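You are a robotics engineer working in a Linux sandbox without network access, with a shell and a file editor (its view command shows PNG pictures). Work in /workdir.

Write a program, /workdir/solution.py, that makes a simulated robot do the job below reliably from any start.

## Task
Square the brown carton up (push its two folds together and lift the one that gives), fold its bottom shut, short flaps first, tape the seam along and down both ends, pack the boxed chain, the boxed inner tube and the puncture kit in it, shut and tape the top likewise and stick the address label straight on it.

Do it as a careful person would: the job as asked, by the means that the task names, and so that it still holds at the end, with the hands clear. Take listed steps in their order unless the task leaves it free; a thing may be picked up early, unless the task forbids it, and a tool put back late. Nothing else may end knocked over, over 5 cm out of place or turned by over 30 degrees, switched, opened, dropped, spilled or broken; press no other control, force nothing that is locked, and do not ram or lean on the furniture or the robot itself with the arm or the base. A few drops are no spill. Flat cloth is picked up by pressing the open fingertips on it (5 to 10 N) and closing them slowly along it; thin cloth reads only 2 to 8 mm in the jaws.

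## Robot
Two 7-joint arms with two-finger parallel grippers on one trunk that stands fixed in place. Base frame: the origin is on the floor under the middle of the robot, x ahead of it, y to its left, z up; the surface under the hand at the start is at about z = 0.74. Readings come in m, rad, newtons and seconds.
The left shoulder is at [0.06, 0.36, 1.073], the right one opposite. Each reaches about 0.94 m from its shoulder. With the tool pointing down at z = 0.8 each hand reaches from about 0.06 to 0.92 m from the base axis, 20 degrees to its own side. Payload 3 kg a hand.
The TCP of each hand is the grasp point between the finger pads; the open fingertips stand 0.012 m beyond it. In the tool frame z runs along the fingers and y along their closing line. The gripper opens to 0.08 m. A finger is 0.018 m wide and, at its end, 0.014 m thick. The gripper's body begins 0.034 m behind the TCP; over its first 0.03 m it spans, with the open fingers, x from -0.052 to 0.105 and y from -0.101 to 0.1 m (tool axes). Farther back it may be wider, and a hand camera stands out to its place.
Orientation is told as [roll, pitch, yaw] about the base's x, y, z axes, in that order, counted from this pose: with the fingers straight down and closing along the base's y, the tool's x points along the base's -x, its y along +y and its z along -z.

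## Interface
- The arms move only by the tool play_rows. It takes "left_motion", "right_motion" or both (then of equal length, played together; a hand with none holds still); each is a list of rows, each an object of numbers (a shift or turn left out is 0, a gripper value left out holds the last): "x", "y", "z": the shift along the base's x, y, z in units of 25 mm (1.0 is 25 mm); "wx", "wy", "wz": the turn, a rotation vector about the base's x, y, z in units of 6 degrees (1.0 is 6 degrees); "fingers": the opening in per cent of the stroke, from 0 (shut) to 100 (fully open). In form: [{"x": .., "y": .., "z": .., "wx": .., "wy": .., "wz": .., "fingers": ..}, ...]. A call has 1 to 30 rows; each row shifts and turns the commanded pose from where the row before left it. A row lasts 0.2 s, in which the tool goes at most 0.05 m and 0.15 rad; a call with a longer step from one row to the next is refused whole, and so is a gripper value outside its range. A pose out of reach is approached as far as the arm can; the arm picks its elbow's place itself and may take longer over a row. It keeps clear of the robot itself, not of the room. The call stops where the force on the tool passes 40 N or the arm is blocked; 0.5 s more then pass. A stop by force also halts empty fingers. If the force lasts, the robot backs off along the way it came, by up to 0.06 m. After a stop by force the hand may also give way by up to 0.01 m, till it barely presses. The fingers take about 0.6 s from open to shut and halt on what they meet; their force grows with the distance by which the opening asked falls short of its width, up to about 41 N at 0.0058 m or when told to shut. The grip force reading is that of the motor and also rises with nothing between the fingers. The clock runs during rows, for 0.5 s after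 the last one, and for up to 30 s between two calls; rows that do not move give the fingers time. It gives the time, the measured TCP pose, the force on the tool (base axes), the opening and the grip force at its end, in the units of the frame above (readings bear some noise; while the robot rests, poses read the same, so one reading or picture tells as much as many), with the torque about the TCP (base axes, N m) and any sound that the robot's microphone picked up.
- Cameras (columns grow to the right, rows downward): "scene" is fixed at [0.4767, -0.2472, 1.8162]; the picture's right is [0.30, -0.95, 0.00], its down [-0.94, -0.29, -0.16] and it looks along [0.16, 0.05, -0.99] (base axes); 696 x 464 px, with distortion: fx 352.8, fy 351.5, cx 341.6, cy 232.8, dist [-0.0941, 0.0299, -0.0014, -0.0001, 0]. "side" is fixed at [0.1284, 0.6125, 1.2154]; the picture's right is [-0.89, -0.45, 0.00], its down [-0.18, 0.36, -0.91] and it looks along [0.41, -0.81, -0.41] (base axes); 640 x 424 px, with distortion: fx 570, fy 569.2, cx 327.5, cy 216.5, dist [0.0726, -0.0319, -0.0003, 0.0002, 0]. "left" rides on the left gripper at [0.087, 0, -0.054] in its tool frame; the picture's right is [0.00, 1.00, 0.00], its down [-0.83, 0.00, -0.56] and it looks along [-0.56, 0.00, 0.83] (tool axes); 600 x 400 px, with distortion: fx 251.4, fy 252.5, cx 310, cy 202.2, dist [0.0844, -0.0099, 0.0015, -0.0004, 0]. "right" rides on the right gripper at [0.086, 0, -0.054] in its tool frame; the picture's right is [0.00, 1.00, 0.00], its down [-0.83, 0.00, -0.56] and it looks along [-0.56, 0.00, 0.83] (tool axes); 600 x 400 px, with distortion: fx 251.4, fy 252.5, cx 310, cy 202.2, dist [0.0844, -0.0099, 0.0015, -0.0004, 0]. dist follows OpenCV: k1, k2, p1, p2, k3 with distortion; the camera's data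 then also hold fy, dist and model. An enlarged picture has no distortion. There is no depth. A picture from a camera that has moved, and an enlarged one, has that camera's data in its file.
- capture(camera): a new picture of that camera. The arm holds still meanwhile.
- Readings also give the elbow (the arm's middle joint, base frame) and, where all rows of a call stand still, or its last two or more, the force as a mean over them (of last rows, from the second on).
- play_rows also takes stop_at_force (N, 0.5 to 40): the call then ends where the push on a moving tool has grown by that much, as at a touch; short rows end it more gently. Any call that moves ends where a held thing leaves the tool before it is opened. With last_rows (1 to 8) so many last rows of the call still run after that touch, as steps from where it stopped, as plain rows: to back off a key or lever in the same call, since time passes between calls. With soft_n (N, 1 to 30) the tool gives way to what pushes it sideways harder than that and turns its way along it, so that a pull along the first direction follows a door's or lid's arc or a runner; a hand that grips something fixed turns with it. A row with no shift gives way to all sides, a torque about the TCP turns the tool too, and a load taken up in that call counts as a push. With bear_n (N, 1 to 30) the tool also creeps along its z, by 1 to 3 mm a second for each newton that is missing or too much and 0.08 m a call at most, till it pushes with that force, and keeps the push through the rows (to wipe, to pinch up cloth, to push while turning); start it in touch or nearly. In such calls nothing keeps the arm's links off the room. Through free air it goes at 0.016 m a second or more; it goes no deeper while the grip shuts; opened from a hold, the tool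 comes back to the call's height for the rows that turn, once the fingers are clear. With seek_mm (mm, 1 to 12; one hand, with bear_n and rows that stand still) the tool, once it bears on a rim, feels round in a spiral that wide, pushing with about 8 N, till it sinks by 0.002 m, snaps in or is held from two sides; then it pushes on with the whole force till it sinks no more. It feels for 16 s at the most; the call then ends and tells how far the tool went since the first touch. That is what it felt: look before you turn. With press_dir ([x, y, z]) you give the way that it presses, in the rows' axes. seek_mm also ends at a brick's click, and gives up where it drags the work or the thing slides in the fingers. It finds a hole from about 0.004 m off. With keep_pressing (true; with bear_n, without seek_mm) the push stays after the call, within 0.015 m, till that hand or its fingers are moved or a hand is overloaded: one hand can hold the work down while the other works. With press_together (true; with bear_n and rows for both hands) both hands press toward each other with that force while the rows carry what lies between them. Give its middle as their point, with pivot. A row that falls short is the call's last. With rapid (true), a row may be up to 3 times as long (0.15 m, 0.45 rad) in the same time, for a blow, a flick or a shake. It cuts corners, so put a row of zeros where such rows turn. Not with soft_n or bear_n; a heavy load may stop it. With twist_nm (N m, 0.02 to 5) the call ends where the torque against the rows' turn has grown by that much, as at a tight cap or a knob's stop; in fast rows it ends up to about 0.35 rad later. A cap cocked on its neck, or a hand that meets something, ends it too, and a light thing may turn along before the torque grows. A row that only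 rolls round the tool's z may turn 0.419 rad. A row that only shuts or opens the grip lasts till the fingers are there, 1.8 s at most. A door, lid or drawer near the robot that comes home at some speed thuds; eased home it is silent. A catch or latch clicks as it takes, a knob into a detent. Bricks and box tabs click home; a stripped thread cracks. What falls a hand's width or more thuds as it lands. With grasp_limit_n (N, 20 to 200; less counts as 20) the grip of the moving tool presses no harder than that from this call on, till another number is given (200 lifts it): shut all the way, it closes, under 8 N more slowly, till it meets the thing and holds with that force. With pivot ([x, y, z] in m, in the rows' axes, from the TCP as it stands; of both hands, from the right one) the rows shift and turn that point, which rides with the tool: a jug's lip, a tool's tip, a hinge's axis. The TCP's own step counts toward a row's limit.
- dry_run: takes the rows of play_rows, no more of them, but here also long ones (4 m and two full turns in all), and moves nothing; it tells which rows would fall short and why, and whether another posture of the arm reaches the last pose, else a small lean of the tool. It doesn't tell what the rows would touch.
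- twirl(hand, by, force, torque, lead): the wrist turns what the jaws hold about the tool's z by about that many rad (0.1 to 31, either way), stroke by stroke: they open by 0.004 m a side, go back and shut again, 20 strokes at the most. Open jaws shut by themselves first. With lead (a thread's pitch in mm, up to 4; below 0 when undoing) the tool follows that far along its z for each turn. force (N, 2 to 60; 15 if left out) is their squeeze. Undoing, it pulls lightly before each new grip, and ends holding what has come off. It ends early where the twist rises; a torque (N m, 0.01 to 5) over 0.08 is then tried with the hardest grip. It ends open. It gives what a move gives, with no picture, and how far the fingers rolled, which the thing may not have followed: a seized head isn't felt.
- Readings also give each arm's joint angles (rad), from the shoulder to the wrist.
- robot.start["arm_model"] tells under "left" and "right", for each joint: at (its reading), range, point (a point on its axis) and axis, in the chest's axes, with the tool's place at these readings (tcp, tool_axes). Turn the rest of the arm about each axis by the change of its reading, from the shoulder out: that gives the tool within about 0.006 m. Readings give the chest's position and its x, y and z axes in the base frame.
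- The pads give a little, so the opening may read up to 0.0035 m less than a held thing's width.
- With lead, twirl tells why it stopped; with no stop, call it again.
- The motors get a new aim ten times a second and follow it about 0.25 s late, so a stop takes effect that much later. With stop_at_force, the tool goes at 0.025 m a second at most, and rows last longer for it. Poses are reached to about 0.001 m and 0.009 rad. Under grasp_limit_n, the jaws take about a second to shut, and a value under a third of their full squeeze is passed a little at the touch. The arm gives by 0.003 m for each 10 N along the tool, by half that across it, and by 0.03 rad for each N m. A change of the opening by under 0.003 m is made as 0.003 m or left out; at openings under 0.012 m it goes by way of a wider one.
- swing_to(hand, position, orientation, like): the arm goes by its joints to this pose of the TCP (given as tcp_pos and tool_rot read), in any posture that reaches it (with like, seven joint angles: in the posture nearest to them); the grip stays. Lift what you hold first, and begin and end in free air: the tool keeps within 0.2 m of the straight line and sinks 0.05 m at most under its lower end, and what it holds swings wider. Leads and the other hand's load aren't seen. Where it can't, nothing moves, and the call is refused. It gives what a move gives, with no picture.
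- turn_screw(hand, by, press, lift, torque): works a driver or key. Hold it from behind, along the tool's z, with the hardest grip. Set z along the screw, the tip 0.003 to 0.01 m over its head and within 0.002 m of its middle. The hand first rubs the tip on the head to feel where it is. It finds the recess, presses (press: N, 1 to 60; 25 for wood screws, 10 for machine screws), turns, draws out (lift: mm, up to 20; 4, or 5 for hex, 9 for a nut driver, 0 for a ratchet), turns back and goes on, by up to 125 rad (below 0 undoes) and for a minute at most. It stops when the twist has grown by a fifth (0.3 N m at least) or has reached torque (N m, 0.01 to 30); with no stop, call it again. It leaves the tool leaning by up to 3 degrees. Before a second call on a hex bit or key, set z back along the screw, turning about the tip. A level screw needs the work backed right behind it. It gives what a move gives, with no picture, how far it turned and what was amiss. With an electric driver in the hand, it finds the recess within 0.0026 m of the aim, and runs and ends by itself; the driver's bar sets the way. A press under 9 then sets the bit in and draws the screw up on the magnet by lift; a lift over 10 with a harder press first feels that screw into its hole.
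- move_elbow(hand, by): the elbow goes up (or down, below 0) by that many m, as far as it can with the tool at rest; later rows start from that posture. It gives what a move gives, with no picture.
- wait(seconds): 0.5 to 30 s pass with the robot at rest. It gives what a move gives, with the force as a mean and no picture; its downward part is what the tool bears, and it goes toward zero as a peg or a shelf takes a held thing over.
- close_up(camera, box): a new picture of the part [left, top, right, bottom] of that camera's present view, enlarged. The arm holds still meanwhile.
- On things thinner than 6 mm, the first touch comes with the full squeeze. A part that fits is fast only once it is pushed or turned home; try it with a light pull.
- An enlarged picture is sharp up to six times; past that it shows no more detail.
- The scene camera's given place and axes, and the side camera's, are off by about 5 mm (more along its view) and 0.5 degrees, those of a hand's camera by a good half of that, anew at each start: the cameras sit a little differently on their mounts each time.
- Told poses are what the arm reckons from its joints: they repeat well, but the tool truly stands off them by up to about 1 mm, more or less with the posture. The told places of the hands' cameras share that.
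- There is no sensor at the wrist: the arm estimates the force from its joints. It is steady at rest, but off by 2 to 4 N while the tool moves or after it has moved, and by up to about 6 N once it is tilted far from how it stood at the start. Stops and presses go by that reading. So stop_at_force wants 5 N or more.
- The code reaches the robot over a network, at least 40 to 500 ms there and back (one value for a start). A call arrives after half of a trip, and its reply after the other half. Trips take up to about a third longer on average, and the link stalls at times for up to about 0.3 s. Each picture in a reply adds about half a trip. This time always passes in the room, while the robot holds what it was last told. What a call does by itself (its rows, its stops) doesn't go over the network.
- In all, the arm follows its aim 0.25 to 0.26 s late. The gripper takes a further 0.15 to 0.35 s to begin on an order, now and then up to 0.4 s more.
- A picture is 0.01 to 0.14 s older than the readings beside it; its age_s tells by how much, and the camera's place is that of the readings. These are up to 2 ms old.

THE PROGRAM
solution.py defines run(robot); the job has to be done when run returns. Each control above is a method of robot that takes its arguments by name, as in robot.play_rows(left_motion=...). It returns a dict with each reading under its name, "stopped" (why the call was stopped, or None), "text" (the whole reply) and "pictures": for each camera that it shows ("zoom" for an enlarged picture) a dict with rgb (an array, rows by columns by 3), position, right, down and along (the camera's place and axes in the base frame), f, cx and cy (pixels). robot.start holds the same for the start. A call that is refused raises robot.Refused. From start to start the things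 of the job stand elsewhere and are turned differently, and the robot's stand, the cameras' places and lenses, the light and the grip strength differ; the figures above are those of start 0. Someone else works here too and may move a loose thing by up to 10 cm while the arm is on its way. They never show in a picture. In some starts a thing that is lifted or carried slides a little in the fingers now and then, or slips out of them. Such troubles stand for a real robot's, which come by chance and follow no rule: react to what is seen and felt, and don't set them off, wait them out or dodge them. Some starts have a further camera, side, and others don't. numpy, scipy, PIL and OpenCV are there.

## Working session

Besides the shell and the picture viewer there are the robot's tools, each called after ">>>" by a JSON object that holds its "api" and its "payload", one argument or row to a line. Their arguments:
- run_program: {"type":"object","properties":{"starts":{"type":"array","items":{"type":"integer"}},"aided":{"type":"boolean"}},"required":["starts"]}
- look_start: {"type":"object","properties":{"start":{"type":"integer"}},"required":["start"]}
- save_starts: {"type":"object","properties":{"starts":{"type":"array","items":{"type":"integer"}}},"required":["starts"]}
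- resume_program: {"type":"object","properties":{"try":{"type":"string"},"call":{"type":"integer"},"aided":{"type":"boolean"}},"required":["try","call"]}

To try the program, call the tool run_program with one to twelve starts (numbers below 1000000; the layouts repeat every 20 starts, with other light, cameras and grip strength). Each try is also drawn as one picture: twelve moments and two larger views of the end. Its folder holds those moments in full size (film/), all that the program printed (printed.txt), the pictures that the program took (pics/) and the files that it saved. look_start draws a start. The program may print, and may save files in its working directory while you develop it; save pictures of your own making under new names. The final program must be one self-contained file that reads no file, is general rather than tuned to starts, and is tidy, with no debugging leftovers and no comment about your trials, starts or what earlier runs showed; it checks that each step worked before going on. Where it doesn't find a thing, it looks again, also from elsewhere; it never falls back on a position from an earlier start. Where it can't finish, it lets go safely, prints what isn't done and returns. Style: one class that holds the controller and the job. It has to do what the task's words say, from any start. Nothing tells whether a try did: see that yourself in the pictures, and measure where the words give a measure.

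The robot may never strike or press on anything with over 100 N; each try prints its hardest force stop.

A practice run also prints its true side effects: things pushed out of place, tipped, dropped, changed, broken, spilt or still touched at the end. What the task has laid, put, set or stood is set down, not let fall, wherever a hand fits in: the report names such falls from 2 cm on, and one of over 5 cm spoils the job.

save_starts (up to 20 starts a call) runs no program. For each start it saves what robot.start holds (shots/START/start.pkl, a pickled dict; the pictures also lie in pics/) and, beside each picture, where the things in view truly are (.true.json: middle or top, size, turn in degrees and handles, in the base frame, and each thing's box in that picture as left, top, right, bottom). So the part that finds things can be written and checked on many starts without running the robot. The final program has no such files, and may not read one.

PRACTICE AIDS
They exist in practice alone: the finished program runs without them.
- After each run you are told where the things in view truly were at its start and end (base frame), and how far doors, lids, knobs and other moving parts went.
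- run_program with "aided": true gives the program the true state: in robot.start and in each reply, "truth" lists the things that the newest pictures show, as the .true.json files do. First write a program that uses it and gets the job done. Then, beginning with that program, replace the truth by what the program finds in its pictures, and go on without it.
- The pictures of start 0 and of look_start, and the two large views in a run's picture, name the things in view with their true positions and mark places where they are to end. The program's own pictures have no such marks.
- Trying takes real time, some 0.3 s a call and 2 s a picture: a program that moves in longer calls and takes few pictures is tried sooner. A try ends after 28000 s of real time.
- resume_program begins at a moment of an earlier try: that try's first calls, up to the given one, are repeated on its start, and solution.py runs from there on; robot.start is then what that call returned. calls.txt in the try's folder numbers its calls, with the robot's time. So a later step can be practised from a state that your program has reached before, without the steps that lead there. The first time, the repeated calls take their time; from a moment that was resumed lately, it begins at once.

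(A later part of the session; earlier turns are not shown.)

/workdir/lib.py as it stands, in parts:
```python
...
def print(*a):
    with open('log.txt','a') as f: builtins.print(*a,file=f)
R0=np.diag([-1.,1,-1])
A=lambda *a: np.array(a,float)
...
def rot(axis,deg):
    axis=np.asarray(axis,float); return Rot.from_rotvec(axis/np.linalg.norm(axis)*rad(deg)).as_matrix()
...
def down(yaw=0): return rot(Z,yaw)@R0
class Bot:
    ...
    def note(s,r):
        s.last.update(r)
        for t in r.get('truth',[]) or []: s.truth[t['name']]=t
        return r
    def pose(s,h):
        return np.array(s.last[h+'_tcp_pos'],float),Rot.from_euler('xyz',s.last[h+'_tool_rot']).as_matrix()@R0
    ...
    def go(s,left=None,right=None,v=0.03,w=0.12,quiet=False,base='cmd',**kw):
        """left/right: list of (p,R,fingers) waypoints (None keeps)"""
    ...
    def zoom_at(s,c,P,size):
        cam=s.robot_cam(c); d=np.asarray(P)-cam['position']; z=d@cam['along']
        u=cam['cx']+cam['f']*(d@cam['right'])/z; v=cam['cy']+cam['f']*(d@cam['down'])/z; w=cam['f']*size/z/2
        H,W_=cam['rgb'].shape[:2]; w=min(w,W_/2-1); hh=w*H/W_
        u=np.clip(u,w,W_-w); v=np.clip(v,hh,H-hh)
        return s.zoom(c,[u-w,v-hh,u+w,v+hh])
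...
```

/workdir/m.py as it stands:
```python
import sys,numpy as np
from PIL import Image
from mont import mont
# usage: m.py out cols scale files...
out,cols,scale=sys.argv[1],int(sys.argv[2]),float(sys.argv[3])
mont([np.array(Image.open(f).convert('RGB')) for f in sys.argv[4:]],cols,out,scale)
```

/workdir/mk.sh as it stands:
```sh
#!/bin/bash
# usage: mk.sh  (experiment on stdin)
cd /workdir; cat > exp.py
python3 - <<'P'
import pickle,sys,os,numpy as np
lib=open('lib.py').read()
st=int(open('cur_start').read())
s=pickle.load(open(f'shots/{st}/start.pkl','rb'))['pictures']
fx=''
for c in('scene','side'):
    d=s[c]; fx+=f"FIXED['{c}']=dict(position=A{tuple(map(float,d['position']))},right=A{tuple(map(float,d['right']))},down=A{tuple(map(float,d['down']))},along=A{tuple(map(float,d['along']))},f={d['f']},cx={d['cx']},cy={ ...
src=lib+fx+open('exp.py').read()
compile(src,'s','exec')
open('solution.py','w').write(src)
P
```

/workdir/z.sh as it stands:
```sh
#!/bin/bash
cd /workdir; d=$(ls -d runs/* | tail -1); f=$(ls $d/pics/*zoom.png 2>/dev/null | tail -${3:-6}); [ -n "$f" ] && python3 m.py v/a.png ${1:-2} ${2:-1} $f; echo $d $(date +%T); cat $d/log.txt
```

```bash
cd /workdir && ./z.sh 3 0.75 3 | cut -c1-260; tail -1 runs/026_start14/calls.txt
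```

```text
runs/026_start14 07:05:27
 C@[0.596, -0.026, 0.861] y-170.0 t90 bB52 bT0 bW93 fB51 fT1 lB92 lT0 lW87 rB94 rW87
t201 swing r p[0.5002, -0.48, 1.0002] q[-0.18 -0.18 -0.09  2.47 -0.02  0.85  1.32] None
t204 l p[ 0.5488 -0.1128  1.0037] err[ 0.1 -0.2 -0.2] 0.2d F[-1.0, 1.5, -0.2] gap0.0641 q[ 1.2   0.38 -0.4   1.87 -0.48  0.69  1.36]
t208 l p[ 0.5488 -0.1144  0.9243] err[ 0.1 -1.8  5.4] 0.5d F[-0.3, -0.7, 10.1] gap0.0634 q[ 1.19  0.51 -0.4   1.9  -0.51  0.54  1.45]
held C@[0.596, -0.027, 0.861] y-170.0 t90 bB89 bT1 bW93 fB90 fT1 lB92 lW87 rB94 rT-0 rW87
t212 r p[ 0.5314 -0.4733  0.7667] err[-0.5 -0.4 -0.3] 0.2d F[-1.9, 0.5, 0.4] gap0.0479 q[-0.18  0.46 -0.04  2.41  0.08  0.27  1.42]
t223 r p[ 0.8252 -0.0792  1.1062] err[-13.2 -19.7  -0.6] 3.0d F[-2.2, -2.0, -4.2] gap0.022 q[0.03 1.27 0.26 0.42 1.26 1.6  1.72]
t224 r p[ 0.806  -0.0825  1.027 ] err[-12.7 -19.5   0.2] 3.0d F[-0.2, -3.5, -2.6] gap0.022 q[-0.08  1.11  0.37  0.89  1.19  1.5   1.44]
air [-0.1, -3.6, -2.2] [-0.01, -0.06, -0.76] L[-0.6, 0.2, 10.1] [] C@[0.596, -0.027, 0.861] y-170.0 t90 bB90 bT0 bW93 fB90 fT1 lB92 rB94 rT-0 rW87 red tape gun@[0.814, -0.087, 0.985] y-159.0 t87
t228 r p[ 0.7901 -0.0858  1.0278] err[-10.9 -19.7   1. ] 3.8d F[6.6, -0.7, -2.9] gap0.023 q[-0.12  1.02  0.37  1.06  1.2   1.48  1.35]
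press [6.8, -0.7, -2.6] [0.06, -0.72, -0.57] L[-3.0, 0.8, 10.3] [] C@[0.595, -0.027, 0.861] y-170.0 t90 bB90 bT0 bW93 fB90 fT1 lB92 rB94 rT-0 rW87 red tape gun@[0.802, -0.089, 0.986] y-152.0 t87
t231 r p[ 0.7897 -0.0864  1.0739] err[-11.3 -20.3   0.1] 3.7d F[3.2, -2.7, -4.5] gap0.023 q[-0.12  0.96  0.39  1.06  1.21  1.49  1.41]
up [2.8, -3.2, -5.4] [0.08, -0.71, -0.61] L[-3.2, 0.7, 10.3] [] C@[0.595, -0.027, 0.861] y-170.0 t90 bB90 bT0 bW93 fB90 fT1 lB92 rB94 rT-0 rW87 red tape gun@[0.802, -0.09, 1.032] y-151.0 t87
t235 r p[ 0.7779 -0.0871  1.0871] err[-13.2 -19.3   0.3] 3.0d F[-3.0, -4.1, -1.6] gap0.022 q[-0.14  0.89  0.39  1.14  1.22  1.48  1.44]
corner [-3.4, -4.4, -2.1] [-0.17, 0.5, -0.73] L[-2.5, -0.3, 9.7] [] C@[0.594, -0.027, 0.861] y-170.0 t90 bB90 bT0 bW93 fB90 fT1 lB92 rB94 rT-0 rW87 red tape gun@[0.786, -0.091, 1.044] y-159.0 t87
t239 r p[ 0.7065 -0.1     1.0868] err[-13.7 -19.7   0. ] 2.9d F[-2.5, -1.1, 0.4] gap0.022 q[-0.24  0.63  0.42  1.57  1.29  1.47  1.28]
top [-2.4, -1.2, -0.7] [-0.12, 0.56, -0.61] L[-2.2, -0.4, 9.6] [] C@[0.594, -0.027, 0.861] y-170.0 t90 bB90 bT0 bW93 fB90 fT1 lB92 rB94 rT-0 rW87 red tape gun@[0.714, -0.104, 1.044] y-159.0 t87
109 240.6 s close_up
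```

View /workdir/v/a.png

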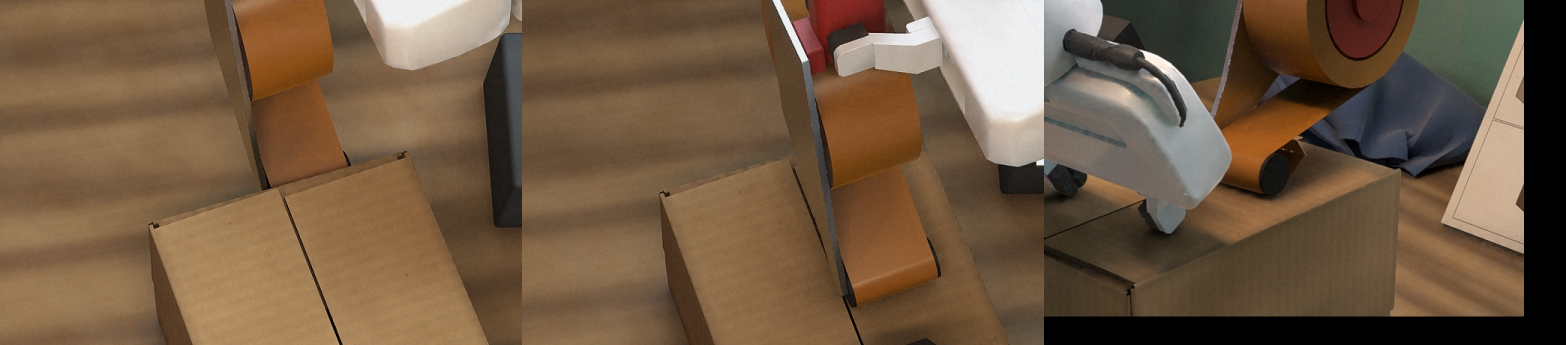

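```bash
cd /workdir
cat >> lib.py <<'E'
def gunhand(c,yaw,G=None):
    d=rot(Z,yaw)@X; n=np.cross(Z,d); Rg=R0; pg=A(-.04,-.0178,.027)-A(.1418,-.0481,.029)
    def hand(s,z,psi,lat=0):
        Gw=rot(n,psi)@np.column_stack([-Z,d,-n]); return c+d*s+n*lat+Z*z+Gw@pg,Gw@Rg
    return hand,d,n
def gst(b,tag):
    r=b.note(b.r.wait(seconds=.5)); g=b.truth['red tape gun']; t=b.truth
    print(tag,'F',r['right_force'],'T',r['right_torque'],'L',r['left_force'],'gap',r['right_finger_gap'],'C',t['brown carton']['centre'],t['brown carton']['yaw'],[x['now'] for k,x in t.items() if k.startswith('brown carton') and k.split()[2] in('front','back') and 'flap' in k],[x for x in r['truth'] if 'tape' in x['name'] and 'gun' not in x['name']],[k for k in r if 'sound' in k or 'hear' in k])
E
./mk.sh <<'E'
def run(robot):
    b=Bot(robot); top=.909; c=A(.6045,-.103,0)
    hand,d,n=gunhand(c,10)
    b.go(right=(b.pose('right')[0]+Z*.02,),quiet=True)
    b.go(right=[hand(.06,top+.03,0),hand(.14,top+.03,0),hand(.14,top-.05,0)])
    gst(b,'air')
    b.go(right=hand(.120,top-.05,0),v=.004); gst(b,'press'); b.zoom_at('scene',c+d*.12+Z*.9,.2)
    b.go(right=hand(.120,top-.003,0),v=.006); gst(b,'up')
    b.go(right=[hand(.112+.008*math.cos(a),top-.002+.009*math.sin(a),0) for a in np.radians([30,60,90])],v=.004); gst(b,'corner')
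    b.go(right=hand(.06,top+.007,0),v=.008); gst(b,'top'); b.zoom_at('scene',c+d*.1+Z*.9,.2); b.zoom_at('side',c+d*.1+Z*.9,.2)
    print(b.last['text'])
E
```

```text
(no output)
```

>>> {"api": "resume_program", "payload": {
  "try": "026_start14",
  "call": 109,
  "aided": true
}}

```text
start 14: the program crashed; ended at 246 s after 3 calls; force stops 0; side effects: parcel back bottom is still touched; parcel front bottom is still touched; parcel gun is still touched; picture: runs/027_start14/film.png
truly, at the start (base frame, m): brown carton middle [0.569, -0.099, 0.742], turned -86.0 degrees; boxed chain middle [0.553, 0.209, 0.757], turned 4.0 degrees; brown carton inside top [0.53, -0.102, 0.819], turned -86.0 degrees; boxed inner tube middle [0.547, 0.289, 0.766], turned 4.0 degrees; puncture kit middle [0.56, 0.129, 0.756], turned 4.0 degrees; address label middle [0.744, -0.305, 0.815], turned -98.0 degrees; brown carton back wall middle [0.579, -0.249, 0.751], turned to 178.0 degrees (shut 90.0, open 0.0); brown carton back top flap middle [0.663, -0.244, 0.751], turned to 0.0 degrees (shut 90.0, open 0.0); brown carton right wall middle [0.581, -0.284, 0.744], turned to 2.0 degrees (shut 90.0, open 0.0); brown carton right top flap middle [0.661, -0.279, 0.744], turned to 0.0 degrees (shut 90.0, open 0.0); brown carton back bottom flap middle [0.495, -0.254, 0.751], turned to 0.0 degrees (shut 90.0, open 0.0); order tray middle [0.553, 0.209, 0.747], turned -86.0 degrees; brown carton right bottom flap middle [0.501, -0.289, 0.744], turned to -0.0 degrees (shut 90.0, open 0.0); label feeder middle [0.769, -0.309, 0.777], turned -98.0 degrees; brown carton front top flap middle [0.653, -0.094, 0.742], turned to 0.0 degrees (shut 90.0, open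 0.0); brown carton left wall middle [0.567, -0.064, 0.749], turned to 2.0 degrees (shut 90.0, open 0.0)
truly, at the end (base frame, m): brown carton middle [0.595, -0.027, 0.861], turned -170.0 degrees; boxed chain middle [0.553, 0.209, 0.757], turned 4.0 degrees; brown carton inside top [0.608, -0.103, 0.901], turned -170.0 degrees; boxed inner tube middle [0.547, 0.289, 0.766], turned 4.0 degrees; puncture kit middle [0.56, 0.129, 0.756], turned 4.0 degrees; address label middle [0.744, -0.305, 0.815], turned -98.0 degrees; brown carton right bottom flap middle [0.532, -0.117, 0.901], turned to 93.9 degrees (shut 90.0, open 0.0); red tape gun middle [0.79, -0.072, 1.001], turned 9.0 degrees; brown carton back bottom flap middle [0.608, -0.142, 0.907], turned to 89.8 degrees (shut 90.0, open 0.0); brown carton front bottom flap middle [0.601, -0.065, 0.907], turned to 90.4 degrees (shut 90.0, open 0.0); brown carton right wall middle [0.494, -0.122, 0.861], turned to 87.4 degrees (shut 90.0, open 0.0); brown carton back wall middle [0.614, -0.179, 0.861], turned to 92.6 degrees (shut 90.0, open 0.0); brown carton left bottom flap middle [0.677, -0.089, 0.902], turned to 92.5 degrees (shut 90.0, open 0.0); brown carton right top flap middle [0.494, -0.122, 0.781], turned to -0.0 degrees (shut 90.0, open 0.0); brown carton back top flap middle [0.614, -0.179, 0.778], turned to 0.3 degrees (shut 90.0, open 0.0); brown carton front top flap middle [0.595, -0.028, 0.778], turned to 1.1 degrees (shut 90.0, open 0.0)
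truly, parts that move: brown carton back wall turns from 90 (shut) to 0 (open) degrees: 178 at the start, 92.6 to 178 on the way, 92.6 at the end; brown carton back top flap turns from 90 (shut) to 0 (open) degrees: 0 at the start, 0 to 0.6 on the way, 0.3 at the end; brown carton right wall turns from 90 (shut) to 0 (open) degrees: 2 at the start, 2 to 87.4 on the way, 87.4 at the end; brown carton right top flap turns from 90 (shut) to 0 (open) degrees: 0 at the start, 0 to 0 on the way, -0 at the end; brown carton back bottom flap turns from 90 (shut) to 0 (open) degrees: 0 at the start, 0 to 90.4 on the way, 89.8 at the end; brown carton right bottom flap turns from 90 (shut) to 0 (open) degrees: -0 at the start, -0 to 93.9 on the way, 93.9 at the end; brown carton front top flap turns from 90 (shut) to 0 (open) degrees: 0 at the start, 0 to 1.2 on the way, 1.1 at the end; brown carton left wall turns from 90 (shut) to 0 (open) degrees: 2 at the start, 2 to 2 on the way, 2 at the end
Traceback (most recent call last):
  File "solution.py", line 105, in run
    gst(b,'air')
    ~~~^^^^^^^^^
  File "solution.py", line 97, in gst
    print(tag,'F',r['right_force'],'T',r['right_torque'],'L',r['left_force'],'gap',r['right_finger_gap'],'C',t['brown carton']['centre'],t['brown carton']['yaw'],[x['now'] for k,x in t.items() if k.startswith('brown carton') and k.split()[2] in('front','back') and 'flap' in k],[x for x in r['truth'] if 'tape' in x['name'] and 'gun' not in x['name']],[k for k in r if 'sound' in k or 'hear' in k])
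                                                                                                                                                                                                                                     ~~~~~~~~~^^^
IndexError: list index out of range
```

```bash
cd /workdir && ./z.sh 3 0.75 3 | cut -c1-260; tail -1 runs/027_start14/calls.txt
```

```text
runs/027_start14 07:07:37
t244 r p[ 0.7719 -0.0714  1.0406] err[ 0.   0.1 -0.2] 0.2d F[-3.3, -2.5, -3.3] gap0.022 q[-0.14  0.96  0.42  1.18  1.24  1.46  1.08]
112 245.8 s wait
```

View /workdir/v/a.png

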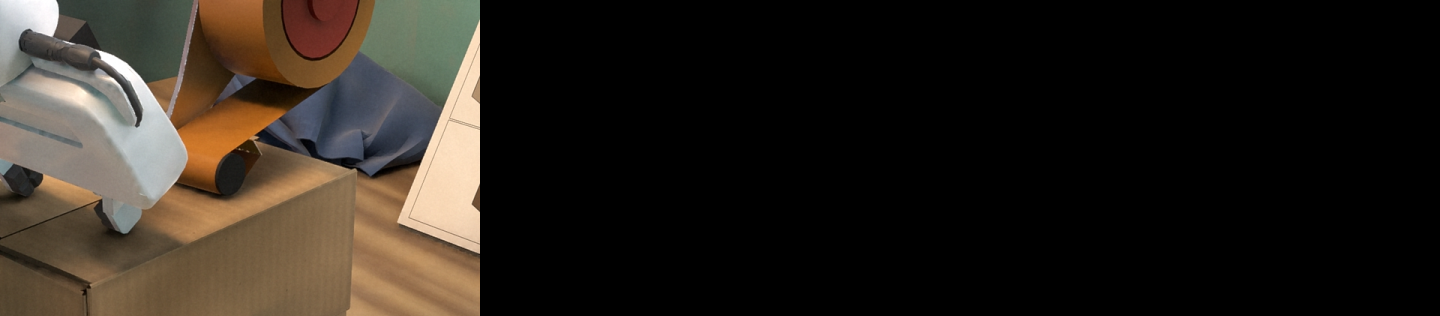

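```bash
cd /workdir && sed -i "s/if k.startswith('brown carton') and k.split()\[2\] in('front','back') and 'flap' in k/if ('front' in k or 'back' in k) and 'flap' in k/" lib.py && cp exp.py e.tmp && ./mk.sh < e.tmp
```

```text
(no output)
```

>>> {"api": "resume_program", "payload": {
  "try": "026_start14",
  "call": 109,
  "aided": true
}}

```text
start 14: the program ran to its end; ended at 261 s after 14 calls; force stops 0; side effects: parcel back bottom is still touched; parcel front bottom is still touched; parcel gun is still touched; picture: runs/028_start14/film.png
truly, at the start (base frame, m): brown carton middle [0.569, -0.099, 0.742], turned -86.0 degrees; boxed chain middle [0.553, 0.209, 0.757], turned 4.0 degrees; brown carton inside top [0.53, -0.102, 0.819], turned -86.0 degrees; boxed inner tube middle [0.547, 0.289, 0.766], turned 4.0 degrees; puncture kit middle [0.56, 0.129, 0.756], turned 4.0 degrees; address label middle [0.744, -0.305, 0.815], turned -98.0 degrees; brown carton back wall middle [0.579, -0.249, 0.751], turned to 178.0 degrees (shut 90.0, open 0.0); brown carton back top flap middle [0.663, -0.244, 0.751], turned to 0.0 degrees (shut 90.0, open 0.0); brown carton right wall middle [0.581, -0.284, 0.744], turned to 2.0 degrees (shut 90.0, open 0.0); brown carton right top flap middle [0.661, -0.279, 0.744], turned to 0.0 degrees (shut 90.0, open 0.0); brown carton back bottom flap middle [0.495, -0.254, 0.751], turned to 0.0 degrees (shut 90.0, open 0.0); order tray middle [0.553, 0.209, 0.747], turned -86.0 degrees; brown carton right bottom flap middle [0.501, -0.289, 0.744], turned to -0.0 degrees (shut 90.0, open 0.0); label feeder middle [0.769, -0.309, 0.777], turned -98.0 degrees; brown carton front top flap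 middle [0.653, -0.094, 0.742], turned to 0.0 degrees (shut 90.0, open 0.0); brown carton left wall middle [0.567, -0.064, 0.749], turned to 2.0 degrees (shut 90.0, open 0.0)
truly, at the end (base frame, m): brown carton middle [0.594, -0.027, 0.861], turned -170.0 degrees; boxed chain middle [0.553, 0.209, 0.757], turned 4.0 degrees; brown carton inside top [0.608, -0.102, 0.901], turned -170.0 degrees; boxed inner tube middle [0.547, 0.289, 0.766], turned 4.0 degrees; puncture kit middle [0.56, 0.129, 0.756], turned 4.0 degrees; address label middle [0.744, -0.305, 0.815], turned -98.0 degrees; brown carton right bottom flap middle [0.532, -0.117, 0.901], turned to 93.9 degrees (shut 90.0, open 0.0); red tape gun middle [0.711, -0.084, 1.062], turned 28.0 degrees; brown carton back bottom flap middle [0.608, -0.142, 0.907], turned to 90.4 degrees (shut 90.0, open 0.0); brown carton front bottom flap middle [0.601, -0.064, 0.907], turned to 90.4 degrees (shut 90.0, open 0.0); brown carton right wall middle [0.494, -0.122, 0.861], turned to 87.4 degrees (shut 90.0, open 0.0); brown carton back wall middle [0.614, -0.179, 0.861], turned to 92.6 degrees (shut 90.0, open 0.0); brown carton left bottom flap middle [0.677, -0.089, 0.902], turned to 92.5 degrees (shut 90.0, open 0.0); brown carton right top flap middle [0.494, -0.122, 0.781], turned to -0.0 degrees (shut 90.0, open 0.0); brown carton back top flap middle [0.614, -0.179, 0.778], turned to 0.2 degrees (shut 90.0, open 0.0); brown carton front top flap middle [0.595, -0.028, 0.778], turned to 1.3 degrees (shut 90.0, open 0.0)
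truly, parts that move: brown carton back wall turns from 90 (shut) to 0 (open) degrees: 178 at the start, 92.6 to 178 on the way, 92.6 at the end; brown carton back top flap turns from 90 (shut) to 0 (open) degrees: 0 at the start, 0 to 0.4 on the way, 0.2 at the end; brown carton right wall turns from 90 (shut) to 0 (open) degrees: 2 at the start, 2 to 87.4 on the way, 87.4 at the end; brown carton right top flap turns from 90 (shut) to 0 (open) degrees: 0 at the start, 0 to 0 on the way, -0 at the end; brown carton back bottom flap turns from 90 (shut) to 0 (open) degrees: 0 at the start, 0 to 90.4 on the way, 90.4 at the end; brown carton right bottom flap turns from 90 (shut) to 0 (open) degrees: -0 at the start, -0 to 93.9 on the way, 93.9 at the end; brown carton front top flap turns from 90 (shut) to 0 (open) degrees: 0 at the start, 0 to 1.3 on the way, 1.3 at the end; brown carton left wall turns from 90 (shut) to 0 (open) degrees: 2 at the start, 2 to 2 on the way, 2 at the end
```

```bash
cd /workdir && ./z.sh 3 0.75 3 | cut -c1-200; tail -1 runs/028_start14/calls.txt
```

```text
runs/028_start14 07:08:53
t244 r p[ 0.7719 -0.0714  1.0406] err[ 0.   0.1 -0.2] 0.2d F[-3.3, -2.5, -3.3] gap0.022 q[-0.14  0.96  0.42  1.18  1.24  1.46  1.08]
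air F [-3.8, -2.3, -3.4] T [-0.09, 0.5, -0.86] L [-2.2, -0.1, 10.1] gap 0.022 C [0.594, -0.027, 0.861] -170.0 [89.8, 90.4, 0.3, 1.1] [] []
t248 r p[ 0.7533 -0.0751  1.0415] err[ 1.1 -0.2  0.7] 2.0d F[2.4, -2.3, -2.5] gap0.022 q[-0.15  0.87  0.4   1.31  1.28  1.46  0.99]
press F [2.0, -2.4, -2.4] T [-0.13, -0.42, -0.81] L [-2.3, -0.3, 10.1] gap 0.022 C [0.594, -0.027, 0.861] -170.0 [89.8, 90.4, 0.4, 1.1] [] []
t252 r p[ 0.753  -0.0754  1.0888] err[ 0.8 -0.5  1. ] 2.0d F[3.4, -1.6, -3.0] gap0.022 q[-0.16  0.8   0.41  1.31  1.29  1.46  1.06]
up F [3.4, -1.6, -2.9] T [0.11, -0.35, -0.68] L [-2.6, -0.1, 10.1] gap 0.022 C [0.594, -0.027, 0.861] -170.0 [89.8, 90.4, 0.4, 1.1] [] []
t255 r p[ 0.7452 -0.0764  1.1009] err[ 0.9 -0.1  3.1] 1.4d F[1.2, -1.9, 1.9] gap0.022 q[-0.18  0.76  0.42  1.35  1.31  1.47  1.06]
corner F [1.2, -2.0, 1.9] T [-0.09, -0.06, -0.87] L [-2.1, -0.3, 10.0] gap 0.022 C [0.594, -0.027, 0.861] -170.0 [89.8, 90.4, 0.3, 1.1] [] []
t259 r p[ 0.6928 -0.0846  1.1017] err[-0.3  0.7  3.9] 0.2d F[-2.1, -2.7, 7.4] gap0.022 q[-0.24  0.59  0.44  1.62  1.35  1.48  0.99]
top F [-2.3, -2.7, 7.2] T [-0.3, 0.62, -0.72] L [-1.6, -0.3, 9.4] gap 0.022 C [0.594, -0.027, 0.861] -170.0 [90.4, 90.4, 0.2, 1.3] [] []
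5.39 times; it has an f, cx and cy of its own
123 260.6 s close_up
```

View /workdir/v/a.png

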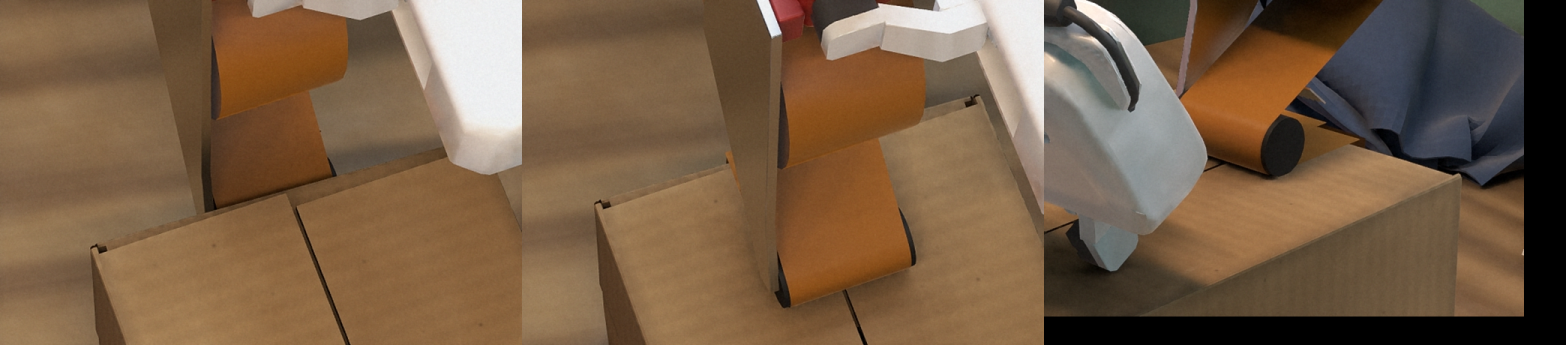

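```bash
cd /workdir && f=$(ls runs/028_start14/pics/*zoom.png | tail -1); python3 -c "
from PIL import Image
i=Image.open('$f').crop((200,60,560,300)).resize((1080,720),Image.LANCZOS); i.save('v/a.png')"
```

```text
(no output)
```

View /workdir/v/a.png

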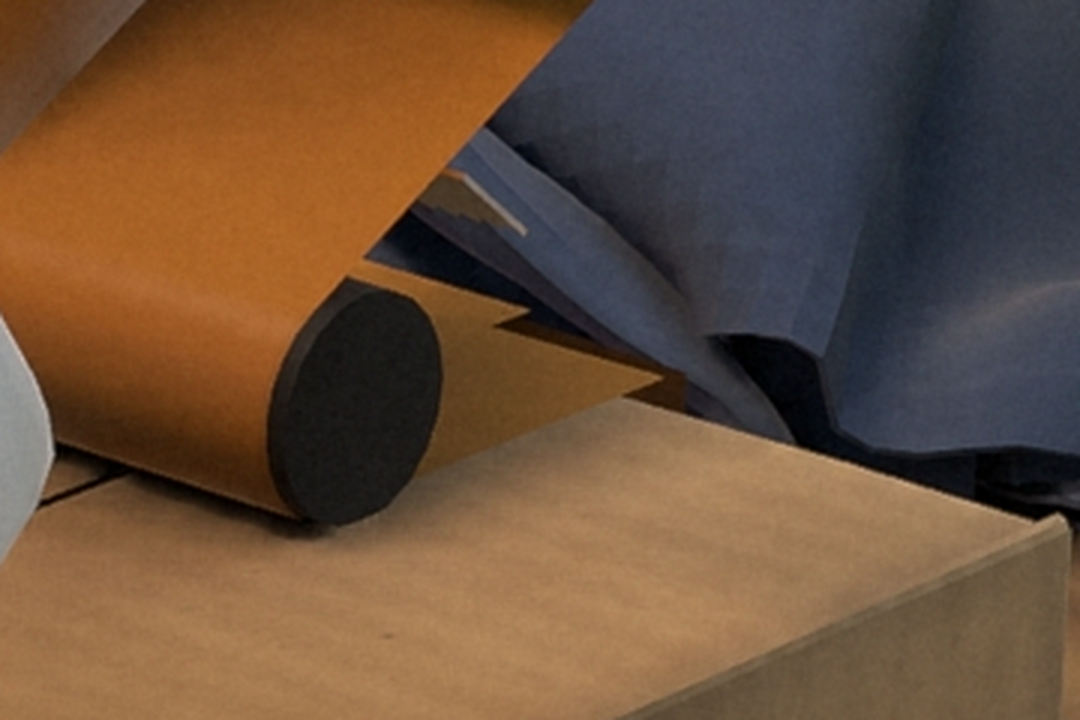

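```bash
cd /workdir
./mk.sh <<'E'
def run(robot):
    b=Bot(robot); top=.909; c=A(.6045,-.103,0)
    hand,d,n=gunhand(c,10); b.cmd['right']=hand(.06,top+.007,0)
    b.go(right=hand(.0,top+.008,0),v=.01); gst(b,'mid')
    p,R=b.pose('left')
    b.go(left=(p+Z*.03-d*.02,),v=.01,quiet=True); gst(b,'free')
    Rl=rot(d,-40)@down(-80); side=lambda lat,z:(c+n*lat+Z*z-Rl@A(.009,0,.012),Rl,100)
    b.go(left=[(p+Z*.06-d*.03+n*.17,),side(.17,top+.05),side(.06,top+.02)])
    b.go(left=side(.06,top-.005),v=.006); gst(b,'side')
    b.go(right=[hand(-.05,top+.008,-25),hand(-.108,top+.008,-58)],v=.012,w=.08); gst(b,'near'); b.zoom_at('side',c-d*.1+Z*.9,.3)
    b.go(right=[hand(-.111-.009*math.sin(a),top-.002+.009*math.cos(a),-58) for a in np.radians([30,60,90])],v=.004); gst(b,'corner')
    b.go(right=hand(-.120,top-.055,-58),v=.006); gst(b,'down'); b.zoom_at('side',c-d*.1+Z*.9,.3)
    for psi in(-45,-35,-25):
        b.go(right=hand(-.123-(psi+45)*.0003,top-.055,psi),w=.06); gst(b,psi)
    b.zoom_at('side',c-d*.1+Z*.9,.3)
    b.go(right=hand(-.17,top-.055,-25),v=.006); gst(b,'away'); b.zoom_at('side',c-d*.1+Z*.9,.3)
E
```

```text
(no output)
```

>>> {"api": "resume_program", "payload": {
  "try": "028_start14",
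  "call": 123,
  "aided": true
}}

```text
start 14: the program ran to its end; ended at 304 s after 25 calls; force stops 0; side effects: parcel front bottom is still touched; parcel gun is still touched; picture: runs/029_start14/film.png
truly, at the start (base frame, m): brown carton middle [0.569, -0.099, 0.742], turned -86.0 degrees; boxed chain middle [0.553, 0.209, 0.757], turned 4.0 degrees; brown carton inside top [0.53, -0.102, 0.819], turned -86.0 degrees; boxed inner tube middle [0.547, 0.289, 0.766], turned 4.0 degrees; puncture kit middle [0.56, 0.129, 0.756], turned 4.0 degrees; address label middle [0.744, -0.305, 0.815], turned -98.0 degrees; brown carton back wall middle [0.579, -0.249, 0.751], turned to 178.0 degrees (shut 90.0, open 0.0); brown carton back top flap middle [0.663, -0.244, 0.751], turned to 0.0 degrees (shut 90.0, open 0.0); brown carton right wall middle [0.581, -0.284, 0.744], turned to 2.0 degrees (shut 90.0, open 0.0); brown carton right top flap middle [0.661, -0.279, 0.744], turned to 0.0 degrees (shut 90.0, open 0.0); brown carton back bottom flap middle [0.495, -0.254, 0.751], turned to 0.0 degrees (shut 90.0, open 0.0); order tray middle [0.553, 0.209, 0.747], turned -86.0 degrees; brown carton right bottom flap middle [0.501, -0.289, 0.744], turned to -0.0 degrees (shut 90.0, open 0.0); label feeder middle [0.769, -0.309, 0.777], turned -98.0 degrees; brown carton front top flap middle [0.653, -0.094, 0.742], turned to 0.0 degrees (shut 90.0, open 0.0); brown carton left wall middle [0.567, -0.064, 0.749], turned to 2.0 degrees (shut 90.0, open 0.0)
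truly, at the end (base frame, m): brown carton middle [0.595, -0.027, 0.861], turned -170.0 degrees; boxed chain middle [0.553, 0.209, 0.757], turned 4.0 degrees; brown carton inside top [0.608, -0.102, 0.901], turned -170.0 degrees; boxed inner tube middle [0.547, 0.289, 0.766], turned 4.0 degrees; puncture kit middle [0.56, 0.129, 0.756], turned 4.0 degrees; address label middle [0.744, -0.305, 0.815], turned -98.0 degrees; brown carton front bottom flap middle [0.601, -0.064, 0.907], turned to 90.4 degrees (shut 90.0, open 0.0); red tape gun middle [0.437, -0.131, 1.033], turned 15.0 degrees; brown carton left bottom flap middle [0.677, -0.089, 0.902], turned to 92.4 degrees (shut 90.0, open 0.0); brown carton right bottom flap middle [0.532, -0.117, 0.9], turned to 94.0 degrees (shut 90.0, open 0.0); brown carton back bottom flap middle [0.608, -0.141, 0.907], turned to 90.5 degrees (shut 90.0, open 0.0); brown carton left wall middle [0.715, -0.084, 0.861], turned to 87.4 degrees (shut 90.0, open 0.0); brown carton right wall middle [0.494, -0.122, 0.861], turned to 87.4 degrees (shut 90.0, open 0.0); brown carton front top flap middle [0.595, -0.027, 0.777], turned to 1.4 degrees (shut 90.0, open 0.0); brown carton back wall middle [0.614, -0.179, 0.861], turned to 92.6 degrees (shut 90.0, open 0.0); brown carton right top flap middle [0.494, -0.122, 0.781], turned to -0.0 degrees (shut 90.0, open 0.0)
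truly, parts that move: brown carton back wall turns from 90 (shut) to 0 (open) degrees: 178 at the start, 92.6 to 178 on the way, 92.6 at the end; brown carton back top flap turns from 90 (shut) to 0 (open) degrees: 0 at the start, 0 to 0.4 on the way, -0 at the end; brown carton right wall turns from 90 (shut) to 0 (open) degrees: 2 at the start, 2 to 87.4 on the way, 87.4 at the end; brown carton right top flap turns from 90 (shut) to 0 (open) degrees: 0 at the start, 0 to 0 on the way, -0 at the end; brown carton back bottom flap turns from 90 (shut) to 0 (open) degrees: 0 at the start, 0 to 90.5 on the way, 90.5 at the end; brown carton right bottom flap turns from 90 (shut) to 0 (open) degrees: -0 at the start, -0 to 94 on the way, 94 at the end; brown carton front top flap turns from 90 (shut) to 0 (open) degrees: 0 at the start, 0 to 1.5 on the way, 1.4 at the end; brown carton left wall turns from 90 (shut) to 0 (open) degrees: 2 at the start, 2 to 87.4 on the way, 87.4 at the end
```

```bash
cd /workdir && ./z.sh 2 0.75 4 | cut -c1-200; tail -1 runs/029_start14/calls.txt
```

```text
runs/029_start14 07:11:25
t263 r p[ 0.634  -0.0957  1.1018] err[0.  0.1 3. ] 0.3d F[-1.1, -1.6, 5.8] gap0.022 q[-0.3   0.42  0.45  1.87  1.4   1.5   0.9 ]
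mid F [-0.9, -1.5, 6.4] T [-0.24, 0.52, -0.57] L [-1.6, -0.4, 9.3] gap 0.022 C [0.594, -0.027, 0.861] -170.0 [90.4, 90.4, 0.2, 1.3] [] []
t266 l p[ 0.5295 -0.1162  0.949 ] err[ 1.5  1.2 -4.2] 0.0d F[0.5, 0.9, -0.3] gap0.0641 q[ 1.22  0.44 -0.4   1.93 -0.53  0.59  1.46]
free F [0.0, -2.8, 6.3] T [-0.14, 0.71, -0.5] L [0.7, 0.8, -0.3] gap 0.022 C [0.594, -0.027, 0.861] -170.0 [90.4, 90.4, -0.0, 1.5] [] []
t273 l p[ 0.5954 -0.041   0.9383] err[ 1.5  2.1 -5.7] 0.2d F[-1.3, 1.5, 0.8] gap0.0799 q[-0.02  0.49  0.68  2.04  0.75  0.31 -1.54]
t275 l p[ 0.5956 -0.0429  0.9232] err[1.7 0.2 4.2] 0.4d F[-4.7, 1.7, 19.3] gap0.0799 q[-0.02  0.54  0.7   2.03  0.76  0.28 -1.57]
side F [-2.3, -2.3, 6.6] T [-0.49, 0.75, -0.8] L [-4.7, 1.7, 19.3] gap 0.022 C [0.595, -0.027, 0.861] -170.0 [90.4, 90.4, -0.0, 0.8] [] []
t282 r p[ 0.3626 -0.1431  1.0385] err[ 0.8  0.7 -0.5] 1.0d F[-1.5, -3.1, -0.1] gap0.0223 q[-0.38 -0.2   0.39  2.77  1.47  1.72 -0.49]
near F [-1.6, -3.4, -0.2] T [-0.01, 0.15, -0.73] L [-5.3, 1.1, 19.9] gap 0.0223 C [0.595, -0.027, 0.861] -170.0 [90.4, 90.4, -0.0, 1.0] [] []
t286 r p[ 0.3505 -0.1449  1.0312] err[0.5 1.  2.2] 2.7d F[-4.0, -2.0, 8.6] gap0.0223 q[-0.38 -0.21  0.39  2.81  1.46  1.72 -0.55]
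corner F [-3.8, -2.0, 8.6] T [0.03, -0.81, -0.61] L [-4.6, 0.7, 19.6] gap 0.0223 C [0.595, -0.027, 0.861] -170.0 [90.4, 90.4, -0.0, 1.0] [] []
t290 r p[ 0.3511 -0.1447  0.9791] err[1.1 1.2 3.1] 4.1d F[-4.1, -2.8, 9.7] gap0.0292 q[-0.38 -0.    0.39  2.78  1.43  1.63 -0.72]
down F [-2.3, -1.4, 9.4] T [0.21, -1.52, -0.64] L [-4.7, 1.0, 19.7] gap 0.0292 C [0.595, -0.027, 0.861] -170.0 [90.4, 90.4, -0.0, 1.0] [] []
t293 r p[ 0.3782 -0.1398  1.008 ] err[0.7 1.2 4. ] 4.4d F[-5.4, -3.8, 12.1] gap0.031 q[-0.37 -0.04  0.39  2.71  1.45  1.65 -0.4 ]
-45 F [-5.4, -3.8, 11.9] T [0.29, -1.69, -0.99] L [-4.4, 1.0, 19.3] gap 0.031 C [0.595, -0.027, 0.861] -170.0 [90.4, 90.4, -0.0, 1.1] [] []
t296 r p[ 0.4034 -0.1358  1.0264] err[1.6 0.9 6.1] 6.0d F[-5.1, -3.2, 19.7] gap0.032 q[-0.36 -0.04  0.4   2.65  1.46  1.65 -0.19]
-35 F [-4.2, -2.0, 18.3] T [0.12, -2.43, -0.68] L [-4.2, 1.2, 19.3] gap 0.032 C [0.595, -0.027, 0.861] -170.0 [90.4, 90.4, -0.0, 1.2] [] []
t299 r p[ 0.4299 -0.1313  1.0409] err[1.4 0.7 9.3] 7.8d F[-5.3, -6.0, 27.4] gap0.0338 q[-0.35 -0.02  0.4   2.57  1.47  1.64  0.01]
-25 F [-5.4, -5.5, 26.6] T [0.25, -3.24, -1.09] L [-4.0, 1.7, 18.9] gap 0.0338 C [0.595, -0.026, 0.861] -170.0 [90.5, 90.4, -0.0, 1.4] [] []
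t302 r p[ 0.3907 -0.1385  1.0389] err[2.6 0.6 7.3] 7.5d F[0.2, -1.1, 22.1] gap0.0346 q[-0.35 -0.12  0.38  2.69  1.47  1.68 -0.02]
away F [0.4, -2.0, 21.7] T [0.38, -3.22, -0.67] L [-4.6, 1.7, 19.3] gap 0.0346 C [0.595, -0.027, 0.861] -170.0 [90.5, 90.4, -0.0, 1.4] [] []
148 304.1 s close_up
```

View /workdir/v/a.png

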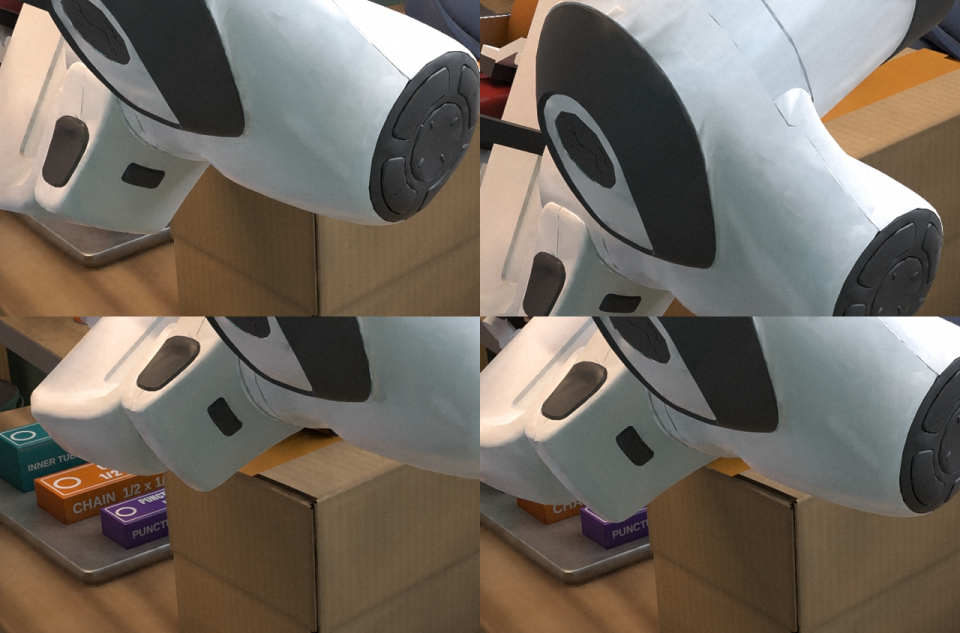

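```bash
cd /workdir && sed -n '124,138p' runs/029_start14/calls.txt | tr '\n' ';'
./mk.sh <<'E'
def run(robot):
    b=Bot(robot); top=.909; c=A(.6045,-.103,0)
    hand,d,n=gunhand(c,10); b.cmd['right']=hand(-.108,top+.008,-58)
    b.go(right=[hand(-.113,top+.011,-58),hand(-.124,top+.006,-58),hand(-.128,top-.004,-58),hand(-.125,top-.012,-58)],v=.004); gst(b,'corner')
    b.go(right=hand(-.121,top-.014,-58),v=.004); gst(b,'in')
    b.go(right=hand(-.121,top-.055,-58),v=.006); gst(b,'down')
    for psi in(-45,-35,-25):
        b.go(right=hand(-.123-(psi+45)*.0003,top-.055,psi),w=.06); gst(b,psi)
    b.go(right=hand(-.17,top-.055,-25),v=.006); gst(b,'away')
    b.go(right=[hand(-.17,top+.02,-25),hand(-.12,top+.05,-10,-.2)],quiet=True)
    b.go(left=(b.pose('left')[0]+Z*.05+n*.1,),quiet=True);  gst(b,'off')
    b.zoom_at('scene',c+Z*.9,.4)
    b.go(right=hand(.05,top+.05,-10,-.25),quiet=True); b.zoom_at('side',c+Z*.88,.35)
E
```

```text
124 263.0 s play_rows;125 264.3 s wait;126 265.8 s play_rows;127 267.1 s wait;128 273.3 s play_rows;129 275.1 s play_rows;130 276.4 s wait;131 282.2 s play_rows;132 283.4 s wait;133 283.7 s close_up;134 285.9 s play_rows;135 287.1 s wait;136 289.8 s play_rows;137 291.1 s wait;138 291.4 s close_up;
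```

>>> {"api": "resume_program", "payload": {
  "try": "029_start14",
  "call": 132,
  "aided": true
}}

```text
start 14: the program ran to its end; ended at 316 s after 20 calls; force stops 0; side effects: parcel gun is still touched; picture: runs/030_start14/film.png
truly, at the start (base frame, m): brown carton middle [0.569, -0.099, 0.742], turned -86.0 degrees; boxed chain middle [0.553, 0.209, 0.757], turned 4.0 degrees; brown carton inside top [0.53, -0.102, 0.819], turned -86.0 degrees; boxed inner tube middle [0.547, 0.289, 0.766], turned 4.0 degrees; puncture kit middle [0.56, 0.129, 0.756], turned 4.0 degrees; address label middle [0.744, -0.305, 0.815], turned -98.0 degrees; brown carton back wall middle [0.579, -0.249, 0.751], turned to 178.0 degrees (shut 90.0, open 0.0); brown carton back top flap middle [0.663, -0.244, 0.751], turned to 0.0 degrees (shut 90.0, open 0.0); brown carton right wall middle [0.581, -0.284, 0.744], turned to 2.0 degrees (shut 90.0, open 0.0); brown carton right top flap middle [0.661, -0.279, 0.744], turned to 0.0 degrees (shut 90.0, open 0.0); brown carton back bottom flap middle [0.495, -0.254, 0.751], turned to 0.0 degrees (shut 90.0, open 0.0); order tray middle [0.553, 0.209, 0.747], turned -86.0 degrees; brown carton right bottom flap middle [0.501, -0.289, 0.744], turned to -0.0 degrees (shut 90.0, open 0.0); label feeder middle [0.769, -0.309, 0.777], turned -98.0 degrees; brown carton front top flap middle [0.653, -0.094, 0.742], turned to 0.0 degrees (shut 90.0, open 0.0); brown carton left wall middle [0.567, -0.064, 0.749], turned to 2.0 degrees (shut 90.0, open 0.0)
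truly, at the end (base frame, m): brown carton middle [0.595, -0.02, 0.861], turned -171.0 degrees; boxed chain middle [0.553, 0.209, 0.757], turned 4.0 degrees; brown carton inside top [0.607, -0.096, 0.901], turned -171.0 degrees; boxed inner tube middle [0.547, 0.289, 0.766], turned 4.0 degrees; puncture kit middle [0.56, 0.129, 0.756], turned 4.0 degrees; address label middle [0.744, -0.305, 0.815], turned -98.0 degrees; red tape gun middle [0.72, -0.337, 1.106], turned 8.0 degrees; brown carton front bottom flap middle [0.601, -0.058, 0.907], turned to 90.4 degrees (shut 90.0, open 0.0); brown carton left bottom flap middle [0.677, -0.083, 0.902], turned to 92.4 degrees (shut 90.0, open 0.0); brown carton right bottom flap middle [0.531, -0.11, 0.901], turned to 93.6 degrees (shut 90.0, open 0.0); brown carton back bottom flap middle [0.607, -0.135, 0.907], turned to 90.3 degrees (shut 90.0, open 0.0); brown carton front top flap middle [0.595, -0.021, 0.778], turned to 1.3 degrees (shut 90.0, open 0.0); brown carton left wall middle [0.714, -0.078, 0.861], turned to 87.5 degrees (shut 90.0, open 0.0); brown carton right wall middle [0.494, -0.115, 0.861], turned to 87.5 degrees (shut 90.0, open 0.0); brown carton back wall middle [0.613, -0.173, 0.861], turned to 92.5 degrees (shut 90.0, open 0.0); brown carton right top flap middle [0.494, -0.114, 0.782], turned to -0.0 degrees (shut 90.0, open 0.0)
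truly, parts that move: brown carton back wall turns from 90 (shut) to 0 (open) degrees: 178 at the start, 92.5 to 178 on the way, 92.5 at the end; brown carton back top flap turns from 90 (shut) to 0 (open) degrees: 0 at the start, 0 to 0.2 on the way, -0 at the end; brown carton right wall turns from 90 (shut) to 0 (open) degrees: 2 at the start, 2 to 87.5 on the way, 87.5 at the end; brown carton right top flap turns from 90 (shut) to 0 (open) degrees: 0 at the start, 0 to 0 on the way, -0 at the end; brown carton back bottom flap turns from 90 (shut) to 0 (open) degrees: 0 at the start, 0 to 90.4 on the way, 90.3 at the end; brown carton right bottom flap turns from 90 (shut) to 0 (open) degrees: -0 at the start, -0 to 93.9 on the way, 93.6 at the end; brown carton front top flap turns from 90 (shut) to 0 (open) degrees: 0 at the start, 0 to 1.7 on the way, 1.3 at the end; brown carton left wall turns from 90 (shut) to 0 (open) degrees: 2 at the start, 2 to 87.5 on the way, 87.5 at the end
```

```bash
cd /workdir && ./z.sh 2 1 2 | cut -c1-140; tail -1 runs/030_start14/calls.txt
```

```text
runs/030_start14 07:13:58
t287 r p[ 0.3458 -0.1464  1.0178] err[ 0.8  0.3 -1.2] 0.4d F[-6.3, -2.9, -3.2] gap0.022 q[-0.38 -0.17  0.39  2.82  1.45  1.71 -0.54]
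corner F [-6.3, -3.0, -3.5] T [-0.24, 1.02, -0.83] L [-4.7, 0.8, 19.8] gap 0.022 C [0.595, -0.027, 0.861] -170.0 [90.4, 90.4, 0.9] [] []
t290 r p[ 0.3493 -0.1457  1.016 ] err[ 0.3  0.3 -1. ] 1.0d F[-8.9, -3.7, -2.8] gap0.022 q[-0.38 -0.15  0.39  2.8   1.45  1.7  -0.53]
in F [-8.6, -3.9, -3.1] T [-0.37, 1.5, -0.86] L [-1.3, -0.1, 19.0] gap 0.022 C [0.596, -0.027, 0.861] -170.0 [90.4, 90.3, 1.1] [] []
t293 r p[ 0.3493 -0.1456  0.9744] err[ 0.3  0.4 -1.6] 0.8d F[-8.3, -3.2, -2.3] gap0.022 q[-0.38  0.01  0.39  2.78  1.42  1.63 -0.65]
down F [-8.3, -3.1, -2.4] T [-0.35, 1.41, -0.86] L [-1.4, 0.4, 19.2] gap 0.022 C [0.596, -0.027, 0.861] -170.0 [90.4, 90.3, 1.3] [] []
t296 r p[ 0.3787 -0.1401  1.0028] err[ 1.2  0.9 -1.2] 0.4d F[-4.8, -2.8, -4.4] gap0.022 q[-0.36 -0.02  0.39  2.71  1.44  1.65 -0.34]
-45 F [-5.3, -2.6, -3.9] T [-0.15, 1.05, -0.72] L [-1.5, 0.6, 19.2] gap 0.022 C [0.596, -0.026, 0.861] -170.0 [90.4, 90.3, 1.3] [] []
t299 r p[ 0.4028 -0.1362  1.0191] err[ 1.   0.5 -1.2] 0.4d F[-5.1, -3.6, -3.4] gap0.022 q[-0.36 -0.02  0.39  2.65  1.46  1.64 -0.1 ]
-35 F [-4.8, -3.0, -4.9] T [-0.1, 1.02, -0.76] L [-1.6, 0.6, 19.2] gap 0.022 C [0.596, -0.026, 0.861] -170.0 [90.4, 90.3, 1.3] [] []
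t302 r p[ 0.4265 -0.1307  1.0325] err[-2.   1.3  0.9] 0.8d F[-16.2, -4.3, 7.5] gap0.022 q[-0.35  0.    0.4   2.58  1.47  1.63  0.13]
-25 F [-15.5, -4.3, 7.5] T [-0.54, 1.38, -0.99] L [1.1, 0.7, 18.1] gap 0.022 C [0.597, -0.026, 0.861] -170.0 [90.4, 90.3, 1.7] [] []
t305 r p[ 0.3899 -0.1381  1.0304] err[ 1.8  1.  -1.2] 0.5d F[-1.8, -3.4, -3.6] gap0.022 q[-0.35 -0.09  0.38  2.69  1.47  1.67  0.08]
away F [-1.8, -3.3, -3.6] T [-0.13, 0.54, -0.65] L [0.2, 0.8, 18.8] gap 0.022 C [0.597, -0.026, 0.861] -170.0 [90.4, 90.3, 1.5] [] []
t312 l p[0.581  0.0567 0.964 ] err[ 0.4 -0.3 -9.3] 0.3d F[0.0, 1.0, 1.0] gap0.0799 q[-0.32  0.28  0.82  2.22  0.91  0.45 -1.75]
off F [-2.9, -3.8, -3.8] T [-0.24, 0.58, -0.81] L [-0.3, 1.3, 0.7] gap 0.022 C [0.595, -0.02, 0.861] -171.0 [90.4, 90.3, 1.3] [] []
152 315.8 s close_up
```

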